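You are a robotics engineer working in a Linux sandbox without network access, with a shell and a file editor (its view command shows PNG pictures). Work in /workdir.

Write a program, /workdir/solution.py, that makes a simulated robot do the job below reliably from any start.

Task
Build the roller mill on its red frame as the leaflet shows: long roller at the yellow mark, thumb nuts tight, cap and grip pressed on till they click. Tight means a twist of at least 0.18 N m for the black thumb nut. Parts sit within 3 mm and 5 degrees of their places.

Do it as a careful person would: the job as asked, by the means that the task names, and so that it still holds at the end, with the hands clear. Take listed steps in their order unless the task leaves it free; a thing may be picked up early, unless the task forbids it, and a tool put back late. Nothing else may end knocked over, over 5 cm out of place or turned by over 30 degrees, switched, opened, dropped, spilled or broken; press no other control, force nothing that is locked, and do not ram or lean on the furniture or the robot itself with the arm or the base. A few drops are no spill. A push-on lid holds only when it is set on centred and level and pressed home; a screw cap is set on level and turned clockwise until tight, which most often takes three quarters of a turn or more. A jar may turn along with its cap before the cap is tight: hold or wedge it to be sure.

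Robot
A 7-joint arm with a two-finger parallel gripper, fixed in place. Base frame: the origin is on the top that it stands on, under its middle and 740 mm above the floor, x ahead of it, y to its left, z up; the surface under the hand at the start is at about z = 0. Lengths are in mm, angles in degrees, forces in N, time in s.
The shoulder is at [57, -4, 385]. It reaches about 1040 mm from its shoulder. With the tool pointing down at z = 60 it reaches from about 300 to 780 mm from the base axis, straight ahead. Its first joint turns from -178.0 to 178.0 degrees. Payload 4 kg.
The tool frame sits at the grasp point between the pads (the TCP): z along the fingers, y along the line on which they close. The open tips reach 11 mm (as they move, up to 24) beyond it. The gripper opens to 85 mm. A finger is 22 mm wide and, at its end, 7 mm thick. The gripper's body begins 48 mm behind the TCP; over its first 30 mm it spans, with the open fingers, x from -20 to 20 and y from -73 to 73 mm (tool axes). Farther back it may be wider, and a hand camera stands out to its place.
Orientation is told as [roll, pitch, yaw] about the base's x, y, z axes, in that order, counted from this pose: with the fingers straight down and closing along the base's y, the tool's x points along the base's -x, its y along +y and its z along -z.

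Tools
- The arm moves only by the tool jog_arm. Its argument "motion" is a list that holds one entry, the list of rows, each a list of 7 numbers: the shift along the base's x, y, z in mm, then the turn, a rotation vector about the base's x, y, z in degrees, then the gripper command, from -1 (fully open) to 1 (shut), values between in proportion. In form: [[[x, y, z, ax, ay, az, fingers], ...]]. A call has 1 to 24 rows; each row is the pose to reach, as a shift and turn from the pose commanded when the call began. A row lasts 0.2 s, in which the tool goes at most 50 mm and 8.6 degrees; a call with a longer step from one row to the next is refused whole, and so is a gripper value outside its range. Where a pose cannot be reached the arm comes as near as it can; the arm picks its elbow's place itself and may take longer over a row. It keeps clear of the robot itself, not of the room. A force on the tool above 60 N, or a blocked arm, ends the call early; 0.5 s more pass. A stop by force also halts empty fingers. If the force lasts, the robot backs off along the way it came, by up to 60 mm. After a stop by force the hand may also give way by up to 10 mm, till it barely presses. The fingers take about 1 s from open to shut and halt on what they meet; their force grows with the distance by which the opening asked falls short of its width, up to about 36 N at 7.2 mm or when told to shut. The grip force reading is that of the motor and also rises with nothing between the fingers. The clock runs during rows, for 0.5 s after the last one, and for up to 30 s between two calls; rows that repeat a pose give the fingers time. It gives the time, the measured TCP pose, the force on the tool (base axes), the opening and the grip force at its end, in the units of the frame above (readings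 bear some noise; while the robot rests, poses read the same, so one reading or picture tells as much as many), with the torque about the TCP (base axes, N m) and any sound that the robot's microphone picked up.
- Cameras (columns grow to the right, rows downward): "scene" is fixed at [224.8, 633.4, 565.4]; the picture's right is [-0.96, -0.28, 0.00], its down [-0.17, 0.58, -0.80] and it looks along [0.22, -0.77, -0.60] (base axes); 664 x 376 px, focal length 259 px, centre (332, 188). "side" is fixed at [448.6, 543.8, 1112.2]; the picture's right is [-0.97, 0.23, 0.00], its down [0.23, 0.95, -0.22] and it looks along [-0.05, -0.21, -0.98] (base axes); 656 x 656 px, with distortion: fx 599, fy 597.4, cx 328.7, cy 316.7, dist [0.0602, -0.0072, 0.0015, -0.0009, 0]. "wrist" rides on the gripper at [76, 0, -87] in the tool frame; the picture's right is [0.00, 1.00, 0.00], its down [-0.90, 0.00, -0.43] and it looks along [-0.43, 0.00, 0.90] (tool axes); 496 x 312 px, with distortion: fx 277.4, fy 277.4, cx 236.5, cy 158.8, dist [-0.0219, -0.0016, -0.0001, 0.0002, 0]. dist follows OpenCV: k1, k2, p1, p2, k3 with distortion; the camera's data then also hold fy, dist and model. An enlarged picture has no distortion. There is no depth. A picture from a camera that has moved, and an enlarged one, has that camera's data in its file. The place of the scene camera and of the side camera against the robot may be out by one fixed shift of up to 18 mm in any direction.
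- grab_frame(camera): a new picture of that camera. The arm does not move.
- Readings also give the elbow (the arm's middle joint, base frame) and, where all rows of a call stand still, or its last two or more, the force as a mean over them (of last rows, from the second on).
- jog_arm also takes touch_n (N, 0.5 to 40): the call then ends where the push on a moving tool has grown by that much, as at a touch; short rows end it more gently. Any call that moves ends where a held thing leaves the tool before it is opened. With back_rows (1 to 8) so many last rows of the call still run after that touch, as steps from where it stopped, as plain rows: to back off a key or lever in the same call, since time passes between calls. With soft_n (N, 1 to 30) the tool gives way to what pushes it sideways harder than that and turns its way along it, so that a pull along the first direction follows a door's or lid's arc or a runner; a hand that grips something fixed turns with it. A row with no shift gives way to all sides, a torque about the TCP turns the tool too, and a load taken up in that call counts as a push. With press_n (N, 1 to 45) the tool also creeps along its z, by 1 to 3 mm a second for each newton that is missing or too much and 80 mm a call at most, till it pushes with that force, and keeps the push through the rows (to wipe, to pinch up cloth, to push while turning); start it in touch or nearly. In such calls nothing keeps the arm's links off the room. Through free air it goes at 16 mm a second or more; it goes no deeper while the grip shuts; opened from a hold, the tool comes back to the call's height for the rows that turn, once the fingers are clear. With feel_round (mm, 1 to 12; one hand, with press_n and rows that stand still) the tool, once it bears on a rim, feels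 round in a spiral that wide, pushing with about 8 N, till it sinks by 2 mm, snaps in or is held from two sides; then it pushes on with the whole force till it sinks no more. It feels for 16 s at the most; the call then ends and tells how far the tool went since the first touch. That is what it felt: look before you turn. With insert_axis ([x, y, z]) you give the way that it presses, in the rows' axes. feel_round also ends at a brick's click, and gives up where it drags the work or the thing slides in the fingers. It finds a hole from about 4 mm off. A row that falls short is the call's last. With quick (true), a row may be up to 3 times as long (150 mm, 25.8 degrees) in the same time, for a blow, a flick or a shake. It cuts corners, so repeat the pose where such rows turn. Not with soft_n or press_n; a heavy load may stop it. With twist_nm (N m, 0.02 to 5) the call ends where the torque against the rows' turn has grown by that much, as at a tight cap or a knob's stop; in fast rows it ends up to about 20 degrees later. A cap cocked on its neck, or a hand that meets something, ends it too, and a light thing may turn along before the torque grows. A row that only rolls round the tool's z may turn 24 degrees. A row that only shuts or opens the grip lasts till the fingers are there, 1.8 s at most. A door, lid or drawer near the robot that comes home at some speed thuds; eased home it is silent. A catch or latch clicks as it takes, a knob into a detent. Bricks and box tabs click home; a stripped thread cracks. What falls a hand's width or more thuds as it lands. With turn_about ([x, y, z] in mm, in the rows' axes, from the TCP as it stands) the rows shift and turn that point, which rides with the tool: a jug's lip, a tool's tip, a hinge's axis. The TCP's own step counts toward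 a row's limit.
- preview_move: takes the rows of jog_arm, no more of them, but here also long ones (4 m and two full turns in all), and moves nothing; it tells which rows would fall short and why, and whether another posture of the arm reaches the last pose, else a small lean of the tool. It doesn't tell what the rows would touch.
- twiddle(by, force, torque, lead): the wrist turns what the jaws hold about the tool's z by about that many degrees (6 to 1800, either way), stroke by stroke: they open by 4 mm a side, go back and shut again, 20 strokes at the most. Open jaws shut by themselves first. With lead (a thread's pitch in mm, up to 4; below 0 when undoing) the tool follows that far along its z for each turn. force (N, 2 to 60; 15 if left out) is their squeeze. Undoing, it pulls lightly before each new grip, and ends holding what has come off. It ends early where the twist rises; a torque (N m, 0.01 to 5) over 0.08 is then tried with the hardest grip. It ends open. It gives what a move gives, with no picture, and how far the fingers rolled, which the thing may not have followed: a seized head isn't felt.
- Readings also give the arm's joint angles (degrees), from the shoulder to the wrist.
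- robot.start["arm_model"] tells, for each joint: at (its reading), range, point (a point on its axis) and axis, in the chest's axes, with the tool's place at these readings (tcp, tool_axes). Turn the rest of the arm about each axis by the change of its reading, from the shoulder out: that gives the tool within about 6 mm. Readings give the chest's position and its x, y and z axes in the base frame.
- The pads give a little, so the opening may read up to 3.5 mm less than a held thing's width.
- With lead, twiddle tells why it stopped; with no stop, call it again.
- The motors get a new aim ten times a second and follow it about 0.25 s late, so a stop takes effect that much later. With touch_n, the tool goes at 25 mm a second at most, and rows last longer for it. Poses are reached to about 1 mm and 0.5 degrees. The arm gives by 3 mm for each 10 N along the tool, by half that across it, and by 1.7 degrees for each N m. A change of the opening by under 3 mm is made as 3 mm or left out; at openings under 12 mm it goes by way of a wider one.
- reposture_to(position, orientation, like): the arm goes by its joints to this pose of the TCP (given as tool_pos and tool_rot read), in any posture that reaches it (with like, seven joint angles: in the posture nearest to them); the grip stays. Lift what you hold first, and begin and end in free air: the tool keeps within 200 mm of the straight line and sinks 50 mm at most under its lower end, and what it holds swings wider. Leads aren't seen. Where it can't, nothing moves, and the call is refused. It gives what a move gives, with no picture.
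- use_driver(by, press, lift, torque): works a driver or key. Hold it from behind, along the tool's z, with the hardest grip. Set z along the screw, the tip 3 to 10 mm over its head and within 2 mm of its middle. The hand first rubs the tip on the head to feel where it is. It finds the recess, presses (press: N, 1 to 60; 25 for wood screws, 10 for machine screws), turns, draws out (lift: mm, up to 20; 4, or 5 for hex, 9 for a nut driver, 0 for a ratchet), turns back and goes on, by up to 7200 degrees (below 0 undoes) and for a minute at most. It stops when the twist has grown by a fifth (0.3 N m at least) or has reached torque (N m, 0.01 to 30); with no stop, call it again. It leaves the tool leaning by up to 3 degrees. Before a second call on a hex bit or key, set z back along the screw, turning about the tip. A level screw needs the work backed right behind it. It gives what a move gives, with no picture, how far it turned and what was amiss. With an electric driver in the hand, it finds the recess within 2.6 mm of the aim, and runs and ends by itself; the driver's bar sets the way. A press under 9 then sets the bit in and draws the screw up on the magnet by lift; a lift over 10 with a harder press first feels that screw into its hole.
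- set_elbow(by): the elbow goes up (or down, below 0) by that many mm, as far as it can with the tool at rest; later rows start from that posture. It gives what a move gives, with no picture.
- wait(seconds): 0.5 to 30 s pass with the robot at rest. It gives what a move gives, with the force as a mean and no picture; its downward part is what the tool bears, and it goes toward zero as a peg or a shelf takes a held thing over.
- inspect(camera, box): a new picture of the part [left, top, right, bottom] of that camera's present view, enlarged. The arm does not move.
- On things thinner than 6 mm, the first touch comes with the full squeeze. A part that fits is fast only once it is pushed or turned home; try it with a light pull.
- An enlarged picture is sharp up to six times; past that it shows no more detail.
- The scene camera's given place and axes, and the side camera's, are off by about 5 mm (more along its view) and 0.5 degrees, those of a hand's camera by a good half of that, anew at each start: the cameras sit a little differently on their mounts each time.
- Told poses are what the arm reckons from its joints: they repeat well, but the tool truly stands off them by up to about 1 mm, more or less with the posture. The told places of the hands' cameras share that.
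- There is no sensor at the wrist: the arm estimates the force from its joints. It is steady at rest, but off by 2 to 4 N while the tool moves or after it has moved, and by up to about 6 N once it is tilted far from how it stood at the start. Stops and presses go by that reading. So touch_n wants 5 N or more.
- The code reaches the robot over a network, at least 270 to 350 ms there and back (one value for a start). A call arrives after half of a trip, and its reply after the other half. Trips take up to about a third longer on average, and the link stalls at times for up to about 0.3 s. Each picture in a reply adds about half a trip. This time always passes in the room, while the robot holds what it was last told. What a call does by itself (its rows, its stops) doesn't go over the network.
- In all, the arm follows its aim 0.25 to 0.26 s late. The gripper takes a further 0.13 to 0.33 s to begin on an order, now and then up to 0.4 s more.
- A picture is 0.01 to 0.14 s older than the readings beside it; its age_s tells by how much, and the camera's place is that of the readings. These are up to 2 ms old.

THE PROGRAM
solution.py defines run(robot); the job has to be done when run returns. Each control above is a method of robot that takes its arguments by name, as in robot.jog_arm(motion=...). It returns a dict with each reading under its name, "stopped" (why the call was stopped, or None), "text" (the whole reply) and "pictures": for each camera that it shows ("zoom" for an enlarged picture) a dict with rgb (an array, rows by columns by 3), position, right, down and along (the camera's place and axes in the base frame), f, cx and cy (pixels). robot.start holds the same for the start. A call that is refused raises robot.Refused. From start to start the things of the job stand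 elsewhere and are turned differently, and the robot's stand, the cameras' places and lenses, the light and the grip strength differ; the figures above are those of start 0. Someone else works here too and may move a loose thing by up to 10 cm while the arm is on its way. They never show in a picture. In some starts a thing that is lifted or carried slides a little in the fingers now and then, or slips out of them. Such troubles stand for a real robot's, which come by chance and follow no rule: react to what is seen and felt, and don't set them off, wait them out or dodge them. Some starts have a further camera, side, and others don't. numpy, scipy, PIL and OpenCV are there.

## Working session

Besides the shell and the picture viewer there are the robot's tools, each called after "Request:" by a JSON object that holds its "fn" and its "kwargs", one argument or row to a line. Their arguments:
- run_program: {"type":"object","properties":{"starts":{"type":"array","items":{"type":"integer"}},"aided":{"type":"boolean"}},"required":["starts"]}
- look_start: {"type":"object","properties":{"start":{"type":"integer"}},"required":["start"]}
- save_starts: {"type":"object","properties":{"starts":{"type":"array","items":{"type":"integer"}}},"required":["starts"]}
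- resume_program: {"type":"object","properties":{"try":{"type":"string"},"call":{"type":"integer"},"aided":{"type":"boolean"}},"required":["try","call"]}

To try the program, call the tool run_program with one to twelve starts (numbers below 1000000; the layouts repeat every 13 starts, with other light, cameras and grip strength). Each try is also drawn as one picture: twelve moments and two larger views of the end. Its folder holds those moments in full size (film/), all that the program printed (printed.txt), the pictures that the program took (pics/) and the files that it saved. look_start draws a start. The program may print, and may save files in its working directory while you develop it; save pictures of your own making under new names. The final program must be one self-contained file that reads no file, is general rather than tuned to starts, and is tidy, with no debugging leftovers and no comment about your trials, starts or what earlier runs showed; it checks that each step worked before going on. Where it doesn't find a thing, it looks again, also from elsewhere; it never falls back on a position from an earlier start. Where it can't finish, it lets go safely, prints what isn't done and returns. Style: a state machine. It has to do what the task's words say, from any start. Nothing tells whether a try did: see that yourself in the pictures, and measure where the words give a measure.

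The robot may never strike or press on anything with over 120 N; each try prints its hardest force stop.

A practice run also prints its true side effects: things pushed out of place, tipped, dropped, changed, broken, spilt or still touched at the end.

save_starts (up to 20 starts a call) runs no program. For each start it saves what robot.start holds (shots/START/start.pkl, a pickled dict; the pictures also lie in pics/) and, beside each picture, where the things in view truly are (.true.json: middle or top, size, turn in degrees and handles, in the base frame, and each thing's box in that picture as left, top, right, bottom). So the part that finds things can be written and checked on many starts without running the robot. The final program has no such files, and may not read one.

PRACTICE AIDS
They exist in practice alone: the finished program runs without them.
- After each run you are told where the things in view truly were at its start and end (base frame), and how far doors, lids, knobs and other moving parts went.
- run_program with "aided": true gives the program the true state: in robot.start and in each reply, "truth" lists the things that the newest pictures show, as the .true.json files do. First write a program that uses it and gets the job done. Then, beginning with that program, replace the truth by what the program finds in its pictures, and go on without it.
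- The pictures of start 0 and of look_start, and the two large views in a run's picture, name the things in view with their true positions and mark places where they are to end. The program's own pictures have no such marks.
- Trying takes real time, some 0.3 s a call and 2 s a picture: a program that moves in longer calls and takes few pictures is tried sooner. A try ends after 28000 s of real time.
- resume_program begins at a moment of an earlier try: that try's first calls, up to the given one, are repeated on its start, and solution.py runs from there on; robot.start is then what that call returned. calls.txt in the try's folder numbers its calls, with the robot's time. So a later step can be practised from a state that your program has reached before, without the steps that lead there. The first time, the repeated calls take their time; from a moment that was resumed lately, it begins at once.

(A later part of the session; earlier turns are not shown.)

Request:
{"fn": "run_program", "kwargs": {
  "starts": [64,65,66,67,68,69,70,71,72,73,74,75]
}}

```text
start 64: the program ran to its end; ended at 2056 s after 851 calls; force stops 0; side effects: none; picture: runs/038_start64/film.png
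truly, at the start (base frame, mm): bronze bush middle [418.0, 303.0, 9.0], turned 62.0 degrees; bronze bush middle [374.0, 366.0, 9.0], turned 160.0 degrees; long drive roller middle [689.0, 133.0, 69.0], turned -107.0 degrees; roller washer middle [666.0, 347.0, 39.0], turned -169.0 degrees; spacer tube middle [720.0, 357.0, 65.0], turned -169.0 degrees; cheek panel middle [741.0, 244.0, 65.0], turned -169.0 degrees; roller gear middle [373.0, 111.0, 10.0], turned 36.0 degrees; bronze bush middle [817.0, 339.0, 9.0], turned 62.0 degrees; bronze bush middle [330.0, 337.0, 9.0], turned 7.0 degrees; short idler roller middle [614.0, 161.0, 60.0], turned 98.0 degrees; roller washer middle [676.0, 293.0, 39.0], turned -169.0 degrees; spacer tube middle [730.0, 303.0, 65.0], turned -169.0 degrees; cheek panel middle [692.0, 235.0, 65.0], turned -169.0 degrees; roller gear middle [255.0, 299.0, 10.0], turned -72.0 degrees; bearing plate middle [194.0, 168.0, 6.0], turned 143.0 degrees; crank arm middle [224.0, 390.0, 18.0], turned -26.0 degrees
truly, at the end (base frame, mm): bronze bush middle [407.0, 219.0, 29.0], turned 29.0 degrees; bronze bush middle [373.0, 220.0, 29.0], turned 99.0 degrees; long drive roller middle [407.0, 219.0, 93.0], turned -59.0 degrees; roller washer middle [373.0, 220.0, 101.0], turned 175.0 degrees; spacer tube middle [324.0, 220.0, 67.0], turned 135.0 degrees; cheek panel middle [349.0, 220.0, 67.0], turned 180.0 degrees; roller gear middle [407.0, 219.0, 134.0], turned 117.0 degrees; bronze bush middle [373.0, 220.0, 115.0], turned -1.0 degrees; bronze bush middle [407.0, 219.0, 115.0], turned -26.0 degrees; short idler roller middle [373.0, 220.0, 84.0], turned 130.0 degrees; roller washer middle [408.0, 219.0, 101.0], turned -165.0 degrees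; spacer tube middle [456.0, 220.0, 67.0], turned 150.0 degrees; cheek panel middle [432.0, 220.0, 67.0], turned -180.0 degrees; roller gear middle [373.0, 220.0, 134.0], turned -46.0 degrees; bearing plate middle [390.0, 220.0, 110.0], turned -180.0 degrees; crank arm middle [425.0, 248.0, 161.0], turned 60.0 degrees
bush at the other side: the bush is no longer there
gear on the long roller: the gear on the long roller does not sit in its place
The mill is built.

start 65: the program ran to its end; ended at 2706 s after 1063 calls; force stops 0; side effects: none; picture: runs/038_start65/film.png
truly, at the start (base frame, mm): bronze bush middle [414.0, 332.0, 9.0], turned 148.0 degrees; bronze bush middle [415.0, 63.0, 9.0], turned -7.0 degrees; long drive roller middle [679.0, 78.0, 69.0], turned 147.0 degrees; roller washer middle [647.0, 317.0, 39.0], turned -177.0 degrees; spacer tube middle [702.0, 319.0, 65.0], turned -177.0 degrees; cheek panel middle [707.0, 205.0, 65.0], turned -177.0 degrees; roller gear middle [-14.0, 263.0, 10.0], turned -135.0 degrees; bronze bush middle [472.0, 323.0, 9.0], turned -22.0 degrees; bronze bush middle [269.0, 394.0, 9.0], turned 139.0 degrees; short idler roller middle [579.0, 137.0, 60.0], turned 40.0 degrees; roller washer middle [649.0, 262.0, 39.0], turned -177.0 degrees; spacer tube middle [704.0, 265.0, 65.0], turned -177.0 degrees; cheek panel middle [657.0, 202.0, 65.0], turned -177.0 degrees; roller gear middle [150.0, 95.0, 10.0], turned 156.0 degrees; bearing plate middle [300.0, 48.0, 6.0], turned 174.0 degrees; crank arm middle [-126.0, 186.0, 18.0], turned -152.0 degrees
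truly, at the end (base frame, mm): bronze bush middle [357.0, 170.0, 29.0], turned -87.0 degrees; bronze bush middle [323.0, 170.0, 115.0], turned -88.0 degrees; long drive roller middle [357.0, 170.0, 93.0], turned -179.0 degrees; roller washer middle [323.0, 170.0, 101.0], turned 178.0 degrees; spacer tube middle [274.0, 170.0, 67.0], turned 128.0 degrees; cheek panel middle [299.0, 170.0, 67.0], turned -180.0 degrees; roller gear middle [357.0, 170.0, 134.0], turned 117.0 degrees; bronze bush middle [323.0, 170.0, 29.0], turned 93.0 degrees; bronze bush middle [357.0, 170.0, 115.0], turned 170.0 degrees; short idler roller middle [323.0, 170.0, 84.0], turned 72.0 degrees; roller washer middle [357.0, 169.0, 101.0], turned 136.0 degrees; spacer tube middle [406.0, 170.0, 67.0], turned -179.0 degrees; cheek panel middle [381.0, 170.0, 67.0], turned -179.0 degrees; roller gear middle [323.0, 170.0, 134.0], turned 77.0 degrees; bearing plate middle [340.0, 170.0, 110.0], turned 180.0 degrees; crank arm middle [374.0, 199.0, 161.0], turned 60.0 degrees
spacer tube at the other side: the part slipped out of the fingers
gear on the short roller: the part slipped out of the fingers
The mill is built.

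start 66: the program ran to its end; ended at 4549 s after 1869 calls; force stops 0; side effects: none; picture: runs/038_start66/film.png
truly, at the start (base frame, mm): bronze bush middle [644.0, 418.0, 9.0], turned -129.0 degrees; bronze bush middle [641.0, 83.0, 9.0], turned 56.0 degrees; long drive roller middle [735.0, 135.0, 69.0], turned 125.0 degrees; roller washer middle [683.0, 337.0, 39.0], turned 178.0 degrees; spacer tube middle [738.0, 335.0, 65.0], turned 178.0 degrees; cheek panel middle [733.0, 220.0, 65.0], turned 178.0 degrees; roller gear middle [415.0, 386.0, 10.0], turned 25.0 degrees; bronze bush middle [383.0, 103.0, 9.0], turned -61.0 degrees; bronze bush middle [483.0, 129.0, 9.0], turned -26.0 degrees; short idler roller middle [595.0, 133.0, 60.0], turned 35.0 degrees; roller washer middle [680.0, 282.0, 39.0], turned 178.0 degrees; spacer tube middle [735.0, 280.0, 65.0], turned 178.0 degrees; cheek panel middle [683.0, 222.0, 65.0], turned 178.0 degrees; roller gear middle [63.0, 306.0, 10.0], turned -3.0 degrees; bearing plate middle [249.0, 103.0, 6.0], turned 164.0 degrees; crank arm middle [175.0, 251.0, 18.0], turned -61.0 degrees
truly, at the end (base frame, mm): bronze bush middle [373.0, 220.0, 115.0], turned 123.0 degrees; bronze bush middle [407.0, 220.0, 115.0], turned 69.0 degrees; long drive roller middle [407.0, 219.0, 93.0], turned 121.0 degrees; roller washer middle [373.0, 220.0, 101.0], turned 155.0 degrees; spacer tube middle [324.0, 220.0, 67.0], turned 120.0 degrees; cheek panel middle [349.0, 220.0, 67.0], turned 0.0 degrees; roller gear middle [408.0, 220.0, 134.0], turned -57.0 degrees; bronze bush middle [373.0, 220.0, 29.0], turned -153.0 degrees; bronze bush middle [407.0, 220.0, 29.0], turned -10.0 degrees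; short idler roller middle [373.0, 220.0, 84.0], turned -55.0 degrees; roller washer middle [408.0, 220.0, 101.0], turned -180.0 degrees; spacer tube middle [456.0, 219.0, 67.0], turned 134.0 degrees; cheek panel middle [432.0, 220.0, 67.0], turned -180.0 degrees; roller gear middle [373.0, 220.0, 134.0], turned -171.0 degrees; bearing plate middle [390.0, 220.0, 110.0], turned 180.0 degrees; crank arm middle [425.0, 249.0, 161.0], turned 60.0 degrees
short roller: the part slipped out of the fingers
short roller: the part slipped out of the fingers
upper bush on the short roller: the part slipped out of the fingers
upper bush on the short roller: the bush is no longer there
upper bush on the short roller: the bush is no longer there
upper bush on the short roller: the bush is no longer there
The mill is built.

start 67: the program ran to its end; ended at 1920 s after 787 calls; force stops 0; side effects: none; picture: runs/038_start67/film.png
truly, at the start (base frame, mm): bronze bush middle [448.0, 82.0, 9.0], turned -46.0 degrees; bronze bush middle [817.0, 356.0, 9.0], turned -24.0 degrees; long drive roller middle [562.0, 153.0, 69.0], turned 168.0 degrees; roller washer middle [697.0, 260.0, 39.0], turned -159.0 degrees; spacer tube middle [749.0, 280.0, 65.0], turned -159.0 degrees; cheek panel middle [790.0, 172.0, 65.0], turned -159.0 degrees; roller gear middle [257.0, 354.0, 10.0], turned -113.0 degrees; bronze bush middle [387.0, 432.0, 9.0], turned 41.0 degrees; bronze bush middle [476.0, 316.0, 9.0], turned 138.0 degrees; short idler roller middle [481.0, 144.0, 60.0], turned 103.0 degrees; roller washer middle [717.0, 208.0, 39.0], turned -159.0 degrees; spacer tube middle [769.0, 228.0, 65.0], turned -159.0 degrees; cheek panel middle [744.0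, 154.0, 65.0], turned -159.0 degrees; roller gear middle [365.0, 49.0, 10.0], turned -31.0 degrees; bearing plate middle [191.0, 107.0, 6.0], turned -163.0 degrees; crank arm middle [-31.0, 285.0, 18.0], turned -90.0 degrees
truly, at the end (base frame, mm): bronze bush middle [373.0, 220.0, 29.0], turned -152.0 degrees; bronze bush middle [373.0, 220.0, 115.0], turned -102.0 degrees; long drive roller middle [406.0, 220.0, 93.0], turned -178.0 degrees; roller washer middle [407.0, 220.0, 101.0], turned -177.0 degrees; spacer tube middle [456.0, 220.0, 67.0], turned 165.0 degrees; cheek panel middle [348.0, 220.0, 67.0], turned 0.0 degrees; roller gear middle [373.0, 220.0, 134.0], turned 137.0 degrees; bronze bush middle [407.0, 220.0, 115.0], turned 21.0 degrees; bronze bush middle [407.0, 220.0, 29.0], turned 104.0 degrees; short idler roller middle [373.0, 220.0, 84.0], turned 133.0 degrees; roller washer middle [373.0, 221.0, 101.0], turned -167.0 degrees; spacer tube middle [324.0, 220.0, 67.0], turned 150.0 degrees; cheek panel middle [432.0, 220.0, 67.0], turned -180.0 degrees; roller gear middle [406.0, 220.0, 134.0], turned -63.0 degrees; bearing plate middle [390.0, 220.0, 110.0], turned -180.0 degrees; crank arm middle [423.0, 249.0, 161.0], turned 61.0 degrees
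cheek panel at the marked side: the cheek panel at the marked side does not sit in its place
The mill is built.

start 68: the program ran to its end; ended at 2071 s after 831 calls; force stops 0; side effects: none; picture: runs/038_start68/film.png
truly, at the start (base frame, mm): bronze bush middle [357.0, 435.0, 9.0], turned 121.0 degrees; bronze bush middle [506.0, 493.0, 9.0], turned 87.0 degrees; long drive roller middle [705.0, 185.0, 69.0], turned -128.0 degrees; roller washer middle [698.0, 397.0, 39.0], turned 173.0 degrees; spacer tube middle [753.0, 390.0, 65.0], turned 173.0 degrees; cheek panel middle [738.0, 276.0, 65.0], turned 173.0 degrees; roller gear middle [455.0, 162.0, 10.0], turned 164.0 degrees; bronze bush middle [491.0, 363.0, 9.0], turned -66.0 degrees; bronze bush middle [487.0, 257.0, 23.0], turned -34.0 degrees; short idler roller middle [589.0, 125.0, 60.0], turned -35.0 degrees; roller washer middle [691.0, 342.0, 39.0], turned 173.0 degrees; spacer tube middle [746.0, 335.0, 65.0], turned 173.0 degrees; cheek panel middle [689.0, 282.0, 65.0], turned 173.0 degrees; roller gear middle [35.0, 480.0, 10.0], turned 87.0 degrees; bearing plate middle [261.0, 138.0, 6.0], turned 19.0 degrees; crank arm middle [114.0, 458.0, 18.0], turned 78.0 degrees
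truly, at the end (base frame, mm): bronze bush middle [408.0, 270.0, 115.0], turned 101.0 degrees; bronze bush middle [373.0, 270.0, 115.0], turned 79.0 degrees; long drive roller middle [407.0, 270.0, 93.0], turned -120.0 degrees; roller washer middle [374.0, 270.0, 101.0], turned 141.0 degrees; spacer tube middle [324.0, 270.0, 67.0], turned 134.0 degrees; cheek panel middle [348.0, 270.0, 67.0], turned 0.0 degrees; roller gear middle [407.0, 270.0, 134.0], turned 55.0 degrees; bronze bush middle [373.0, 270.0, 29.0], turned -110.0 degrees; bronze bush middle [407.0, 270.0, 29.0], turned -20.0 degrees; short idler roller middle [374.0, 270.0, 84.0], turned -10.0 degrees; roller washer middle [407.0, 270.0, 101.0], turned 149.0 degrees; spacer tube middle [456.0, 270.0, 67.0], turned 116.0 degrees; cheek panel middle [431.0, 270.0, 67.0], turned 180.0 degrees; roller gear middle [374.0, 270.0, 134.0], turned -7.0 degrees; bearing plate middle [390.0, 270.0, 110.0], turned 0.0 degrees; crank arm middle [424.0, 300.0, 161.0], turned 61.0 degrees
The mill is built.

start 69: the program ran to its end; ended at 1875 s after 753 calls; force stops 0; side effects: none; picture: runs/038_start69/film.png
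truly, at the start (base frame, mm): bronze bush middle [354.0, 487.0, 9.0], turned -174.0 degrees; bronze bush middle [503.0, 184.0, 9.0], turned 57.0 degrees; long drive roller middle [665.0, 167.0, 69.0], turned 113.0 degrees; roller washer middle [653.0, 375.0, 39.0], turned -178.0 degrees; spacer tube middle [708.0, 377.0, 65.0], turned -178.0 degrees; cheek panel middle [712.0, 262.0, 65.0], turned -178.0 degrees; roller gear middle [1.0, 286.0, 10.0], turned -157.0 degrees; bronze bush middle [506.0, 452.0, 9.0], turned -130.0 degrees; bronze bush middle [417.0, 126.0, 9.0], turned -139.0 degrees; short idler roller middle [568.0, 132.0, 60.0], turned 22.0 degrees; roller washer middle [655.0, 320.0, 39.0], turned -178.0 degrees; spacer tube middle [710.0, 322.0, 65.0], turned -178.0 degrees; cheek panel middle [662.0, 260.0, 65.0], turned -178.0 degrees; roller gear middle [173.0, 353.0, 10.0], turned 4.0 degrees; bearing plate middle [177.0, 119.0, 6.0], turned -178.0 degrees; crank arm middle [54.0, 429.0, 18.0], turned 97.0 degrees
truly, at the end (base frame, mm): bronze bush middle [357.0, 270.0, 115.0], turned 175.0 degrees; bronze bush middle [323.0, 270.0, 29.0], turned 26.0 degrees; long drive roller middle [357.0, 270.0, 93.0], turned 122.0 degrees; roller washer middle [323.0, 270.0, 101.0], turned -175.0 degrees; spacer tube middle [274.0, 270.0, 67.0], turned 119.0 degrees; cheek panel middle [298.0, 270.0, 67.0], turned -180.0 degrees; roller gear middle [323.0, 270.0, 134.0], turned 111.0 degrees; bronze bush middle [322.0, 270.0, 115.0], turned -159.0 degrees; bronze bush middle [357.0, 270.0, 29.0], turned 114.0 degrees; short idler roller middle [323.0, 270.0, 84.0], turned 49.0 degrees; roller washer middle [357.0, 270.0, 101.0], turned 167.0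 degrees; spacer tube middle [406.0, 270.0, 67.0], turned 180.0 degrees; cheek panel middle [382.0, 270.0, 67.0], turned -180.0 degrees; roller gear middle [357.0, 270.0, 134.0], turned -127.0 degrees; bearing plate middle [340.0, 270.0, 110.0], turned -180.0 degrees; crank arm middle [374.0, 300.0, 161.0], turned 60.0 degrees
The mill is built.

start 70: the program ran to its end; ended at 1801 s after 760 calls; force stops 0; side effects: none; picture: runs/038_start70/film.png
truly, at the start (base frame, mm): bronze bush middle [420.0, -195.0, 9.0], turned -96.0 degrees; bronze bush middle [692.0, 12.0, 9.0], turned 80.0 degrees; long drive roller middle [560.0, -312.0, 69.0], turned 61.0 degrees; roller washer middle [744.0, -205.0, 39.0], turned 136.0 degrees; spacer tube middle [783.0, -243.0, 65.0], turned 136.0 degrees; cheek panel middle [703.0, -326.0, 65.0], turned 136.0 degrees; roller gear middle [330.0, -85.0, 10.0], turned -54.0 degrees; bronze bush middle [813.0, -150.0, 9.0], turned 49.0 degrees; bronze bush middle [523.0, -3.0, 9.0], turned -65.0 degrees; short idler roller middle [478.0, -250.0, 60.0], turned 36.0 degrees; roller washer middle [705.0, -244.0, 39.0], turned 136.0 degrees; spacer tube middle [745.0, -283.0, 65.0], turned 136.0 degrees; cheek panel middle [667.0, -291.0, 65.0], turned 136.0 degrees; roller gear middle [303.0, 246.0, 10.0], turned 103.0 degrees; bearing plate middle [218.0, 152.0, 6.0], turned 163.0 degrees; crank arm middle [257.0, 292.0, 18.0], turned 44.0 degrees
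truly, at the end (base frame, mm): bronze bush middle [420.0, -37.0, 29.0], turned -168.0 degrees; bronze bush middle [443.0, -61.0, 115.0], turned 88.0 degrees; long drive roller middle [443.0, -61.0, 93.0], turned 74.0 degrees; roller washer middle [419.0, -37.0, 101.0], turned 140.0 degrees; spacer tube middle [384.0, -3.0, 67.0], turned 74.0 degrees; cheek panel middle [402.0, -20.0, 67.0], turned 135.0 degrees; roller gear middle [443.0, -61.0, 134.0], turned 7.0 degrees; bronze bush middle [419.0, -37.0, 115.0], turned -15.0 degrees; bronze bush middle [443.0, -61.0, 29.0], turned -92.0 degrees; short idler roller middle [420.0, -37.0, 84.0], turned 65.0 degrees; roller washer middle [443.0, -62.0, 101.0], turned 134.0 degrees; spacer tube middle [478.0, -96.0, 67.0], turned 91.0 degrees; cheek panel middle [461.0, -79.0, 67.0], turned 135.0 degrees; roller gear middle [420.0, -37.0, 134.0], turned 8.0 degrees; bearing plate middle [432.0, -49.0, 110.0], turned 135.0 degrees; crank arm middle [476.0, -53.0, 161.0], turned 15.0 degrees
grip: the part would not go in
The mill is built.

start 71: the program ran to its end; ended at 2287 s after 925 calls; force stops 0; side effects: none; picture: runs/038_start71/film.png
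truly, at the start (base frame, mm): bronze bush middle [514.0, 427.0, 10.0], turned 12.0 degrees; bronze bush middle [519.0, 322.0, 9.0], turned 130.0 degrees; long drive roller middle [621.0, 95.0, 69.0], turned -161.0 degrees; roller washer middle [729.0, 309.0, 39.0], turned 165.0 degrees; spacer tube middle [782.0, 294.0, 65.0], turned 165.0 degrees; cheek panel middle [752.0, 183.0, 65.0], turned 165.0 degrees; roller gear middle [479.0, 384.0, 10.0], turned 106.0 degrees; bronze bush middle [688.0, 110.0, 9.0], turned 96.0 degrees; bronze bush middle [489.0, 133.0, 9.0], turned -124.0 degrees; short idler roller middle [588.0, 91.0, 16.0], turned -11.0 degrees; roller washer middle [715.0, 256.0, 39.0], turned 165.0 degrees; spacer tube middle [768.0, 241.0, 65.0], turned 165.0 degrees; cheek panel middle [704.0, 197.0, 65.0], turned 165.0 degrees; roller gear middle [251.0, 291.0, 10.0], turned 96.0 degrees; bearing plate middle [183.0, 128.0, 6.0], turned -6.0 degrees; crank arm middle [85.0, 272.0, 18.0], turned 65.0 degrees
truly, at the end (base frame, mm): bronze bush middle [373.0, 221.0, 115.0], turned -95.0 degrees; bronze bush middle [373.0, 220.0, 29.0], turned 103.0 degrees; long drive roller middle [407.0, 220.0, 93.0], turned -118.0 degrees; roller washer middle [373.0, 221.0, 101.0], turned 153.0 degrees; spacer tube middle [324.0, 220.0, 67.0], turned 133.0 degrees; cheek panel middle [349.0, 220.0, 67.0], turned 180.0 degrees; roller gear middle [373.0, 220.0, 134.0], turned 46.0 degrees; bronze bush middle [407.0, 220.0, 115.0], turned 113.0 degrees; bronze bush middle [407.0, 220.0, 29.0], turned -87.0 degrees; short idler roller middle [373.0, 220.0, 84.0], turned -11.0 degrees; roller washer middle [407.0, 220.0, 101.0], turned -147.0 degrees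; spacer tube middle [456.0, 220.0, 67.0], turned 114.0 degrees; cheek panel middle [432.0, 220.0, 67.0], turned -180.0 degrees; roller gear middle [407.0, 220.0, 134.0], turned 57.0 degrees; bearing plate middle [389.0, 221.0, 110.0], turned 0.0 degrees; crank arm middle [424.0, 250.0, 161.0], turned 61.0 degrees
grip: the part slipped out of the fingers
The mill is built.

start 72: the program ran to its end; ended at 448 s after 208 calls; force stops 0; side effects: none; picture: runs/038_start72/film.png
truly, at the start (base frame, mm): bronze bush middle [365.0, 373.0, 9.0], turned 88.0 degrees; bronze bush middle [536.0, 294.0, 9.0], turned 145.0 degrees; long drive roller middle [656.0, 167.0, 69.0], turned 33.0 degrees; roller washer middle [696.0, 374.0, 39.0], turned 176.0 degrees; spacer tube middle [751.0, 370.0, 65.0], turned 176.0 degrees; cheek panel middle [743.0, 255.0, 65.0], turned 176.0 degrees; roller gear middle [161.0, 403.0, 10.0], turned -103.0 degrees; bronze bush middle [751.0, 176.0, 9.0], turned 20.0 degrees; bronze bush middle [774.0, 460.0, 9.0], turned -94.0 degrees; short idler roller middle [577.0, 166.0, 60.0], turned 13.0 degrees; roller washer middle [692.0, 319.0, 39.0], turned 176.0 degrees; spacer tube middle [747.0, 315.0, 65.0], turned 176.0 degrees; cheek panel middle [693.0, 259.0, 65.0], turned 176.0 degrees; roller gear middle [-61.0, 326.0, 10.0], turned -62.0 degrees; bearing plate middle [90.0, 301.0, 6.0], turned -170.0 degrees; crank arm middle [408.0, 425.0, 18.0], turned 70.0 degrees
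truly, at the end (base frame, mm): bronze bush middle [365.0, 373.0, 9.0], turned 88.0 degrees; bronze bush middle [536.0, 294.0, 9.0], turned 145.0 degrees; long drive roller middle [656.0, 167.0, 69.0], turned 33.0 degrees; roller washer middle [696.0, 374.0, 39.0], turned 176.0 degrees; spacer tube middle [751.0, 370.0, 65.0], turned 176.0 degrees; cheek panel middle [743.0, 255.0, 65.0], turned 176.0 degrees; roller gear middle [161.0, 403.0, 10.0], turned -103.0 degrees; bronze bush middle [407.0, 270.0, 29.0], turned 50.0 degrees; bronze bush middle [373.0, 269.0, 29.0], turned 148.0 degrees; short idler roller middle [577.0, 166.0, 60.0], turned 13.0 degrees; roller washer middle [692.0, 319.0, 39.0], turned 176.0 degrees; spacer tube middle [747.0, 315.0, 65.0], turned 176.0 degrees; cheek panel middle [694.0, 258.0, 65.0], turned 176.0 degrees; roller gear middle [-61.0, 326.0, 10.0], turned -62.0 degrees; bearing plate middle [90.0, 301.0, 6.0], turned -170.0 degrees; crank arm middle [408.0, 425.0, 18.0], turned 70.0 degrees
cheek panel at the marked side: there is no place to put the part down
cheek panel at the marked side: there is no place to put the part down
cheek panel at the marked side: there is no place to put the part down
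cheek panel at the marked side: there is no place to put the part down
cheek panel at the marked side: there is no place to put the part down
cheek panel at the marked side: there is no place to put the part down
cheek panel at the marked side: there is no place to put the part down
cheek panel at the marked side: there is no place to put the part down
cheek panel at the marked side: there is no place to put the part down
cheek panel at the marked side: there is no place to put the part down
cheek panel at the marked side: there is no place to put the part down
cheek panel at the marked side: there is no place to put the part down
The cheek panel is set down where it is.
Not done: cheek panel at the marked side, cheek panel at the other side, long roller, short roller, washer on the long roller, washer on the short roller, spacer tube at the marked side, spacer tube at the other side, bearing plate, upper bush on the long roller, upper bush on the short roller, thumb nut at the marked side, thumb nut at the other side, gear on the long roller, gear on the short roller, crank, grip, cap

start 73: the program ran to its end; ended at 1998 s after 815 calls; force stops 0; side effects: none; picture: runs/038_start73/film.png
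truly, at the start (base frame, mm): bronze bush middle [330.0, 303.0, 9.0], turned -8.0 degrees; bronze bush middle [424.0, 333.0, 9.0], turned -113.0 degrees; long drive roller middle [618.0, 95.0, 69.0], turned -173.0 degrees; roller washer middle [669.0, 299.0, 39.0], turned -178.0 degrees; spacer tube middle [724.0, 301.0, 65.0], turned -178.0 degrees; cheek panel middle [728.0, 186.0, 65.0], turned -178.0 degrees; roller gear middle [468.0, 109.0, 10.0], turned 57.0 degrees; bronze bush middle [796.0, 338.0, 9.0], turned 12.0 degrees; bronze bush middle [640.0, 381.0, 9.0], turned 89.0 degrees; short idler roller middle [553.0, 90.0, 60.0], turned 94.0 degrees; roller washer middle [671.0, 244.0, 39.0], turned -178.0 degrees; spacer tube middle [726.0, 246.0, 65.0], turned -178.0 degrees; cheek panel middle [678.0, 185.0, 65.0], turned -178.0 degrees; roller gear middle [187.0, 291.0, 10.0], turned 146.0 degrees; bearing plate middle [-72.0, 307.0, 6.0], turned 1.0 degrees; crank arm middle [278.0, 88.0, 18.0], turned -64.0 degrees
truly, at the end (base frame, mm): bronze bush middle [357.0, 220.0, 29.0], turned 57.0 degrees; bronze bush middle [322.0, 220.0, 29.0], turned 10.0 degrees; long drive roller middle [356.0, 220.0, 93.0], turned -118.0 degrees; roller washer middle [322.0, 220.0, 101.0], turned -168.0 degrees; spacer tube middle [274.0, 219.0, 67.0], turned 135.0 degrees; cheek panel middle [299.0, 220.0, 67.0], turned -180.0 degrees; roller gear middle [356.0, 220.0, 134.0], turned 118.0 degrees; bronze bush middle [322.0, 220.0, 115.0], turned -55.0 degrees; bronze bush middle [357.0, 220.0, 115.0], turned 90.0 degrees; short idler roller middle [322.0, 220.0, 84.0], turned 71.0 degrees; roller washer middle [356.0, 219.0, 101.0], turned -163.0 degrees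; spacer tube middle [406.0, 220.0, 67.0], turned 165.0 degrees; cheek panel middle [382.0, 220.0, 67.0], turned -180.0 degrees; roller gear middle [322.0, 220.0, 134.0], turned -105.0 degrees; bearing plate middle [339.0, 220.0, 110.0], turned -180.0 degrees; crank arm middle [373.0, 249.0, 161.0], turned 61.0 degrees
cheek panel at the marked side: the cheek panel at the marked side does not sit in its place
cheek panel at the marked side: the cheek panel at the marked side does not sit in its place
The mill is built.

start 74: the program ran to its end; ended at 2402 s after 968 calls; force stops 0; side effects: none; picture: runs/038_start74/film.png
truly, at the start (base frame, mm): bronze bush middle [469.0, 25.0, 9.0], turned -119.0 degrees; bronze bush middle [602.0, 24.0, 9.0], turned 139.0 degrees; long drive roller middle [559.0, -35.0, 69.0], turned 7.0 degrees; roller washer middle [736.0, 259.0, 39.0], turned 179.0 degrees; spacer tube middle [791.0, 258.0, 65.0], turned 179.0 degrees; cheek panel middle [790.0, 143.0, 65.0], turned 179.0 degrees; roller gear middle [381.0, 294.0, 10.0], turned 136.0 degrees; bronze bush middle [457.0, 231.0, 9.0], turned -175.0 degrees; bronze bush middle [392.0, 25.0, 9.0], turned -110.0 degrees; short idler roller middle [519.0, 33.0, 16.0], turned -179.0 degrees; roller washer middle [736.0, 204.0, 39.0], turned 179.0 degrees; spacer tube middle [791.0, 203.0, 65.0], turned 179.0 degrees; cheek panel middle [740.0, 144.0, 65.0], turned 179.0 degrees; roller gear middle [192.0, 241.0, 10.0], turned -110.0 degrees; bearing plate middle [230.0, -14.0, 6.0], turned -176.0 degrees; crank arm middle [150.0, 132.0, 18.0], turned -135.0 degrees
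truly, at the end (base frame, mm): bronze bush middle [373.0, 119.0, 29.0], turned 172.0 degrees; bronze bush middle [407.0, 120.0, 115.0], turned -176.0 degrees; long drive roller middle [407.0, 120.0, 93.0], turned 37.0 degrees; roller washer middle [373.0, 120.0, 101.0], turned 176.0 degrees; spacer tube middle [324.0, 120.0, 67.0], turned -30.0 degrees; cheek panel middle [349.0, 120.0, 67.0], turned 0.0 degrees; roller gear middle [381.0, 294.0, 10.0], turned 136.0 degrees; bronze bush middle [373.0, 120.0, 115.0], turned -4.0 degrees; bronze bush middle [407.0, 120.0, 29.0], turned 160.0 degrees; short idler roller middle [373.0, 120.0, 84.0], turned -169.0 degrees; roller washer middle [407.0, 120.0, 101.0], turned 173.0 degrees; spacer tube middle [456.0, 120.0, 67.0], turned 150.0 degrees; cheek panel middle [432.0, 120.0, 67.0], turned 180.0 degrees; roller gear middle [192.0, 241.0, 10.0], turned -110.0 degrees; bearing plate middle [389.0, 119.0, 110.0], turned 180.0 degrees; crank arm middle [150.0, 132.0, 18.0], turned -135.0 degrees
bearing plate: the part slipped out of the fingers
upper bush on the long roller: the part slipped out of the fingers
thumb nut at the other side: the nut did not run down and tighten
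thumb nut at the other side: the hand was stopped on its way
thumb nut at the other side: the hand was stopped on its way
thumb nut at the other side: the hand was stopped on its way
thumb nut at the other side: the hand was stopped on its way
thumb nut at the other side: the hand was stopped on its way
thumb nut at the other side: the hand was stopped on its way
thumb nut at the other side: the hand was stopped on its way
thumb nut at the other side: the hand was stopped on its way
thumb nut at the other side: the hand was stopped on its way
thumb nut at the other side: the hand was stopped on its way
thumb nut at the other side: the hand was stopped on its way
Not done: thumb nut at the other side, gear on the long roller, gear on the short roller, crank, grip, cap

start 75: the program ran to its end; ended at 3442 s after 1270 calls; force stops 0; side effects: none; picture: runs/038_start75/film.png
truly, at the start (base frame, mm): bronze bush middle [618.0, 422.0, 9.0], turned -87.0 degrees; bronze bush middle [520.0, 278.0, 9.0], turned -110.0 degrees; long drive roller middle [561.0, 136.0, 69.0], turned -65.0 degrees; roller washer middle [714.0, 333.0, 39.0], turned 171.0 degrees; spacer tube middle [768.0, 324.0, 65.0], turned 171.0 degrees; cheek panel middle [750.0, 210.0, 65.0], turned 171.0 degrees; roller gear middle [304.0, 343.0, 10.0], turned 22.0 degrees; bronze bush middle [508.0, 82.0, 9.0], turned 90.0 degrees; bronze bush middle [627.0, 85.0, 9.0], turned -97.0 degrees; short idler roller middle [497.0, 191.0, 74.0], turned 167.0 degrees; roller washer middle [705.0, 278.0, 39.0], turned 171.0 degrees; spacer tube middle [759.0, 270.0, 65.0], turned 171.0 degrees; cheek panel middle [700.0, 218.0, 65.0], turned 171.0 degrees; roller gear middle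 [235.0, 112.0, 10.0], turned 150.0 degrees; bearing plate middle [386.0, 97.0, 6.0], turned 178.0 degrees; crank arm middle [169.0, 206.0, 18.0], turned -156.0 degrees
truly, at the end (base frame, mm): bronze bush middle [373.0, 219.0, 115.0], turned -84.0 degrees; bronze bush middle [407.0, 219.0, 29.0], turned 176.0 degrees; long drive roller middle [407.0, 219.0, 93.0], turned 1.0 degrees; roller washer middle [373.0, 219.0, 101.0], turned 122.0 degrees; spacer tube middle [456.0, 221.0, 67.0], turned 165.0 degrees; cheek panel middle [349.0, 220.0, 67.0], turned -180.0 degrees; roller gear middle [408.0, 220.0, 134.0], turned -7.0 degrees; bronze bush middle [373.0, 220.0, 29.0], turned 127.0 degrees; bronze bush middle [407.0, 219.0, 115.0], turned -78.0 degrees; short idler roller middle [373.0, 219.0, 84.0], turned -146.0 degrees; roller washer middle [407.0, 220.0, 101.0], turned 166.0 degrees; spacer tube middle [324.0, 220.0, 67.0], turned 119.0 degrees; cheek panel middle [431.0, 220.0, 67.0], turned -180.0 degrees; roller gear middle [373.0, 219.0, 134.0], turned 146.0 degrees; bearing plate middle [390.0, 220.0, 110.0], turned 180.0 degrees; crank arm middle [425.0, 249.0, 161.0], turned 60.0 degrees
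bush at the marked side: the part slipped out of the fingers
bearing plate: there is no bearing plate that the hand can take
upper bush on the long roller: the bush is no longer there
The mill is built.
```

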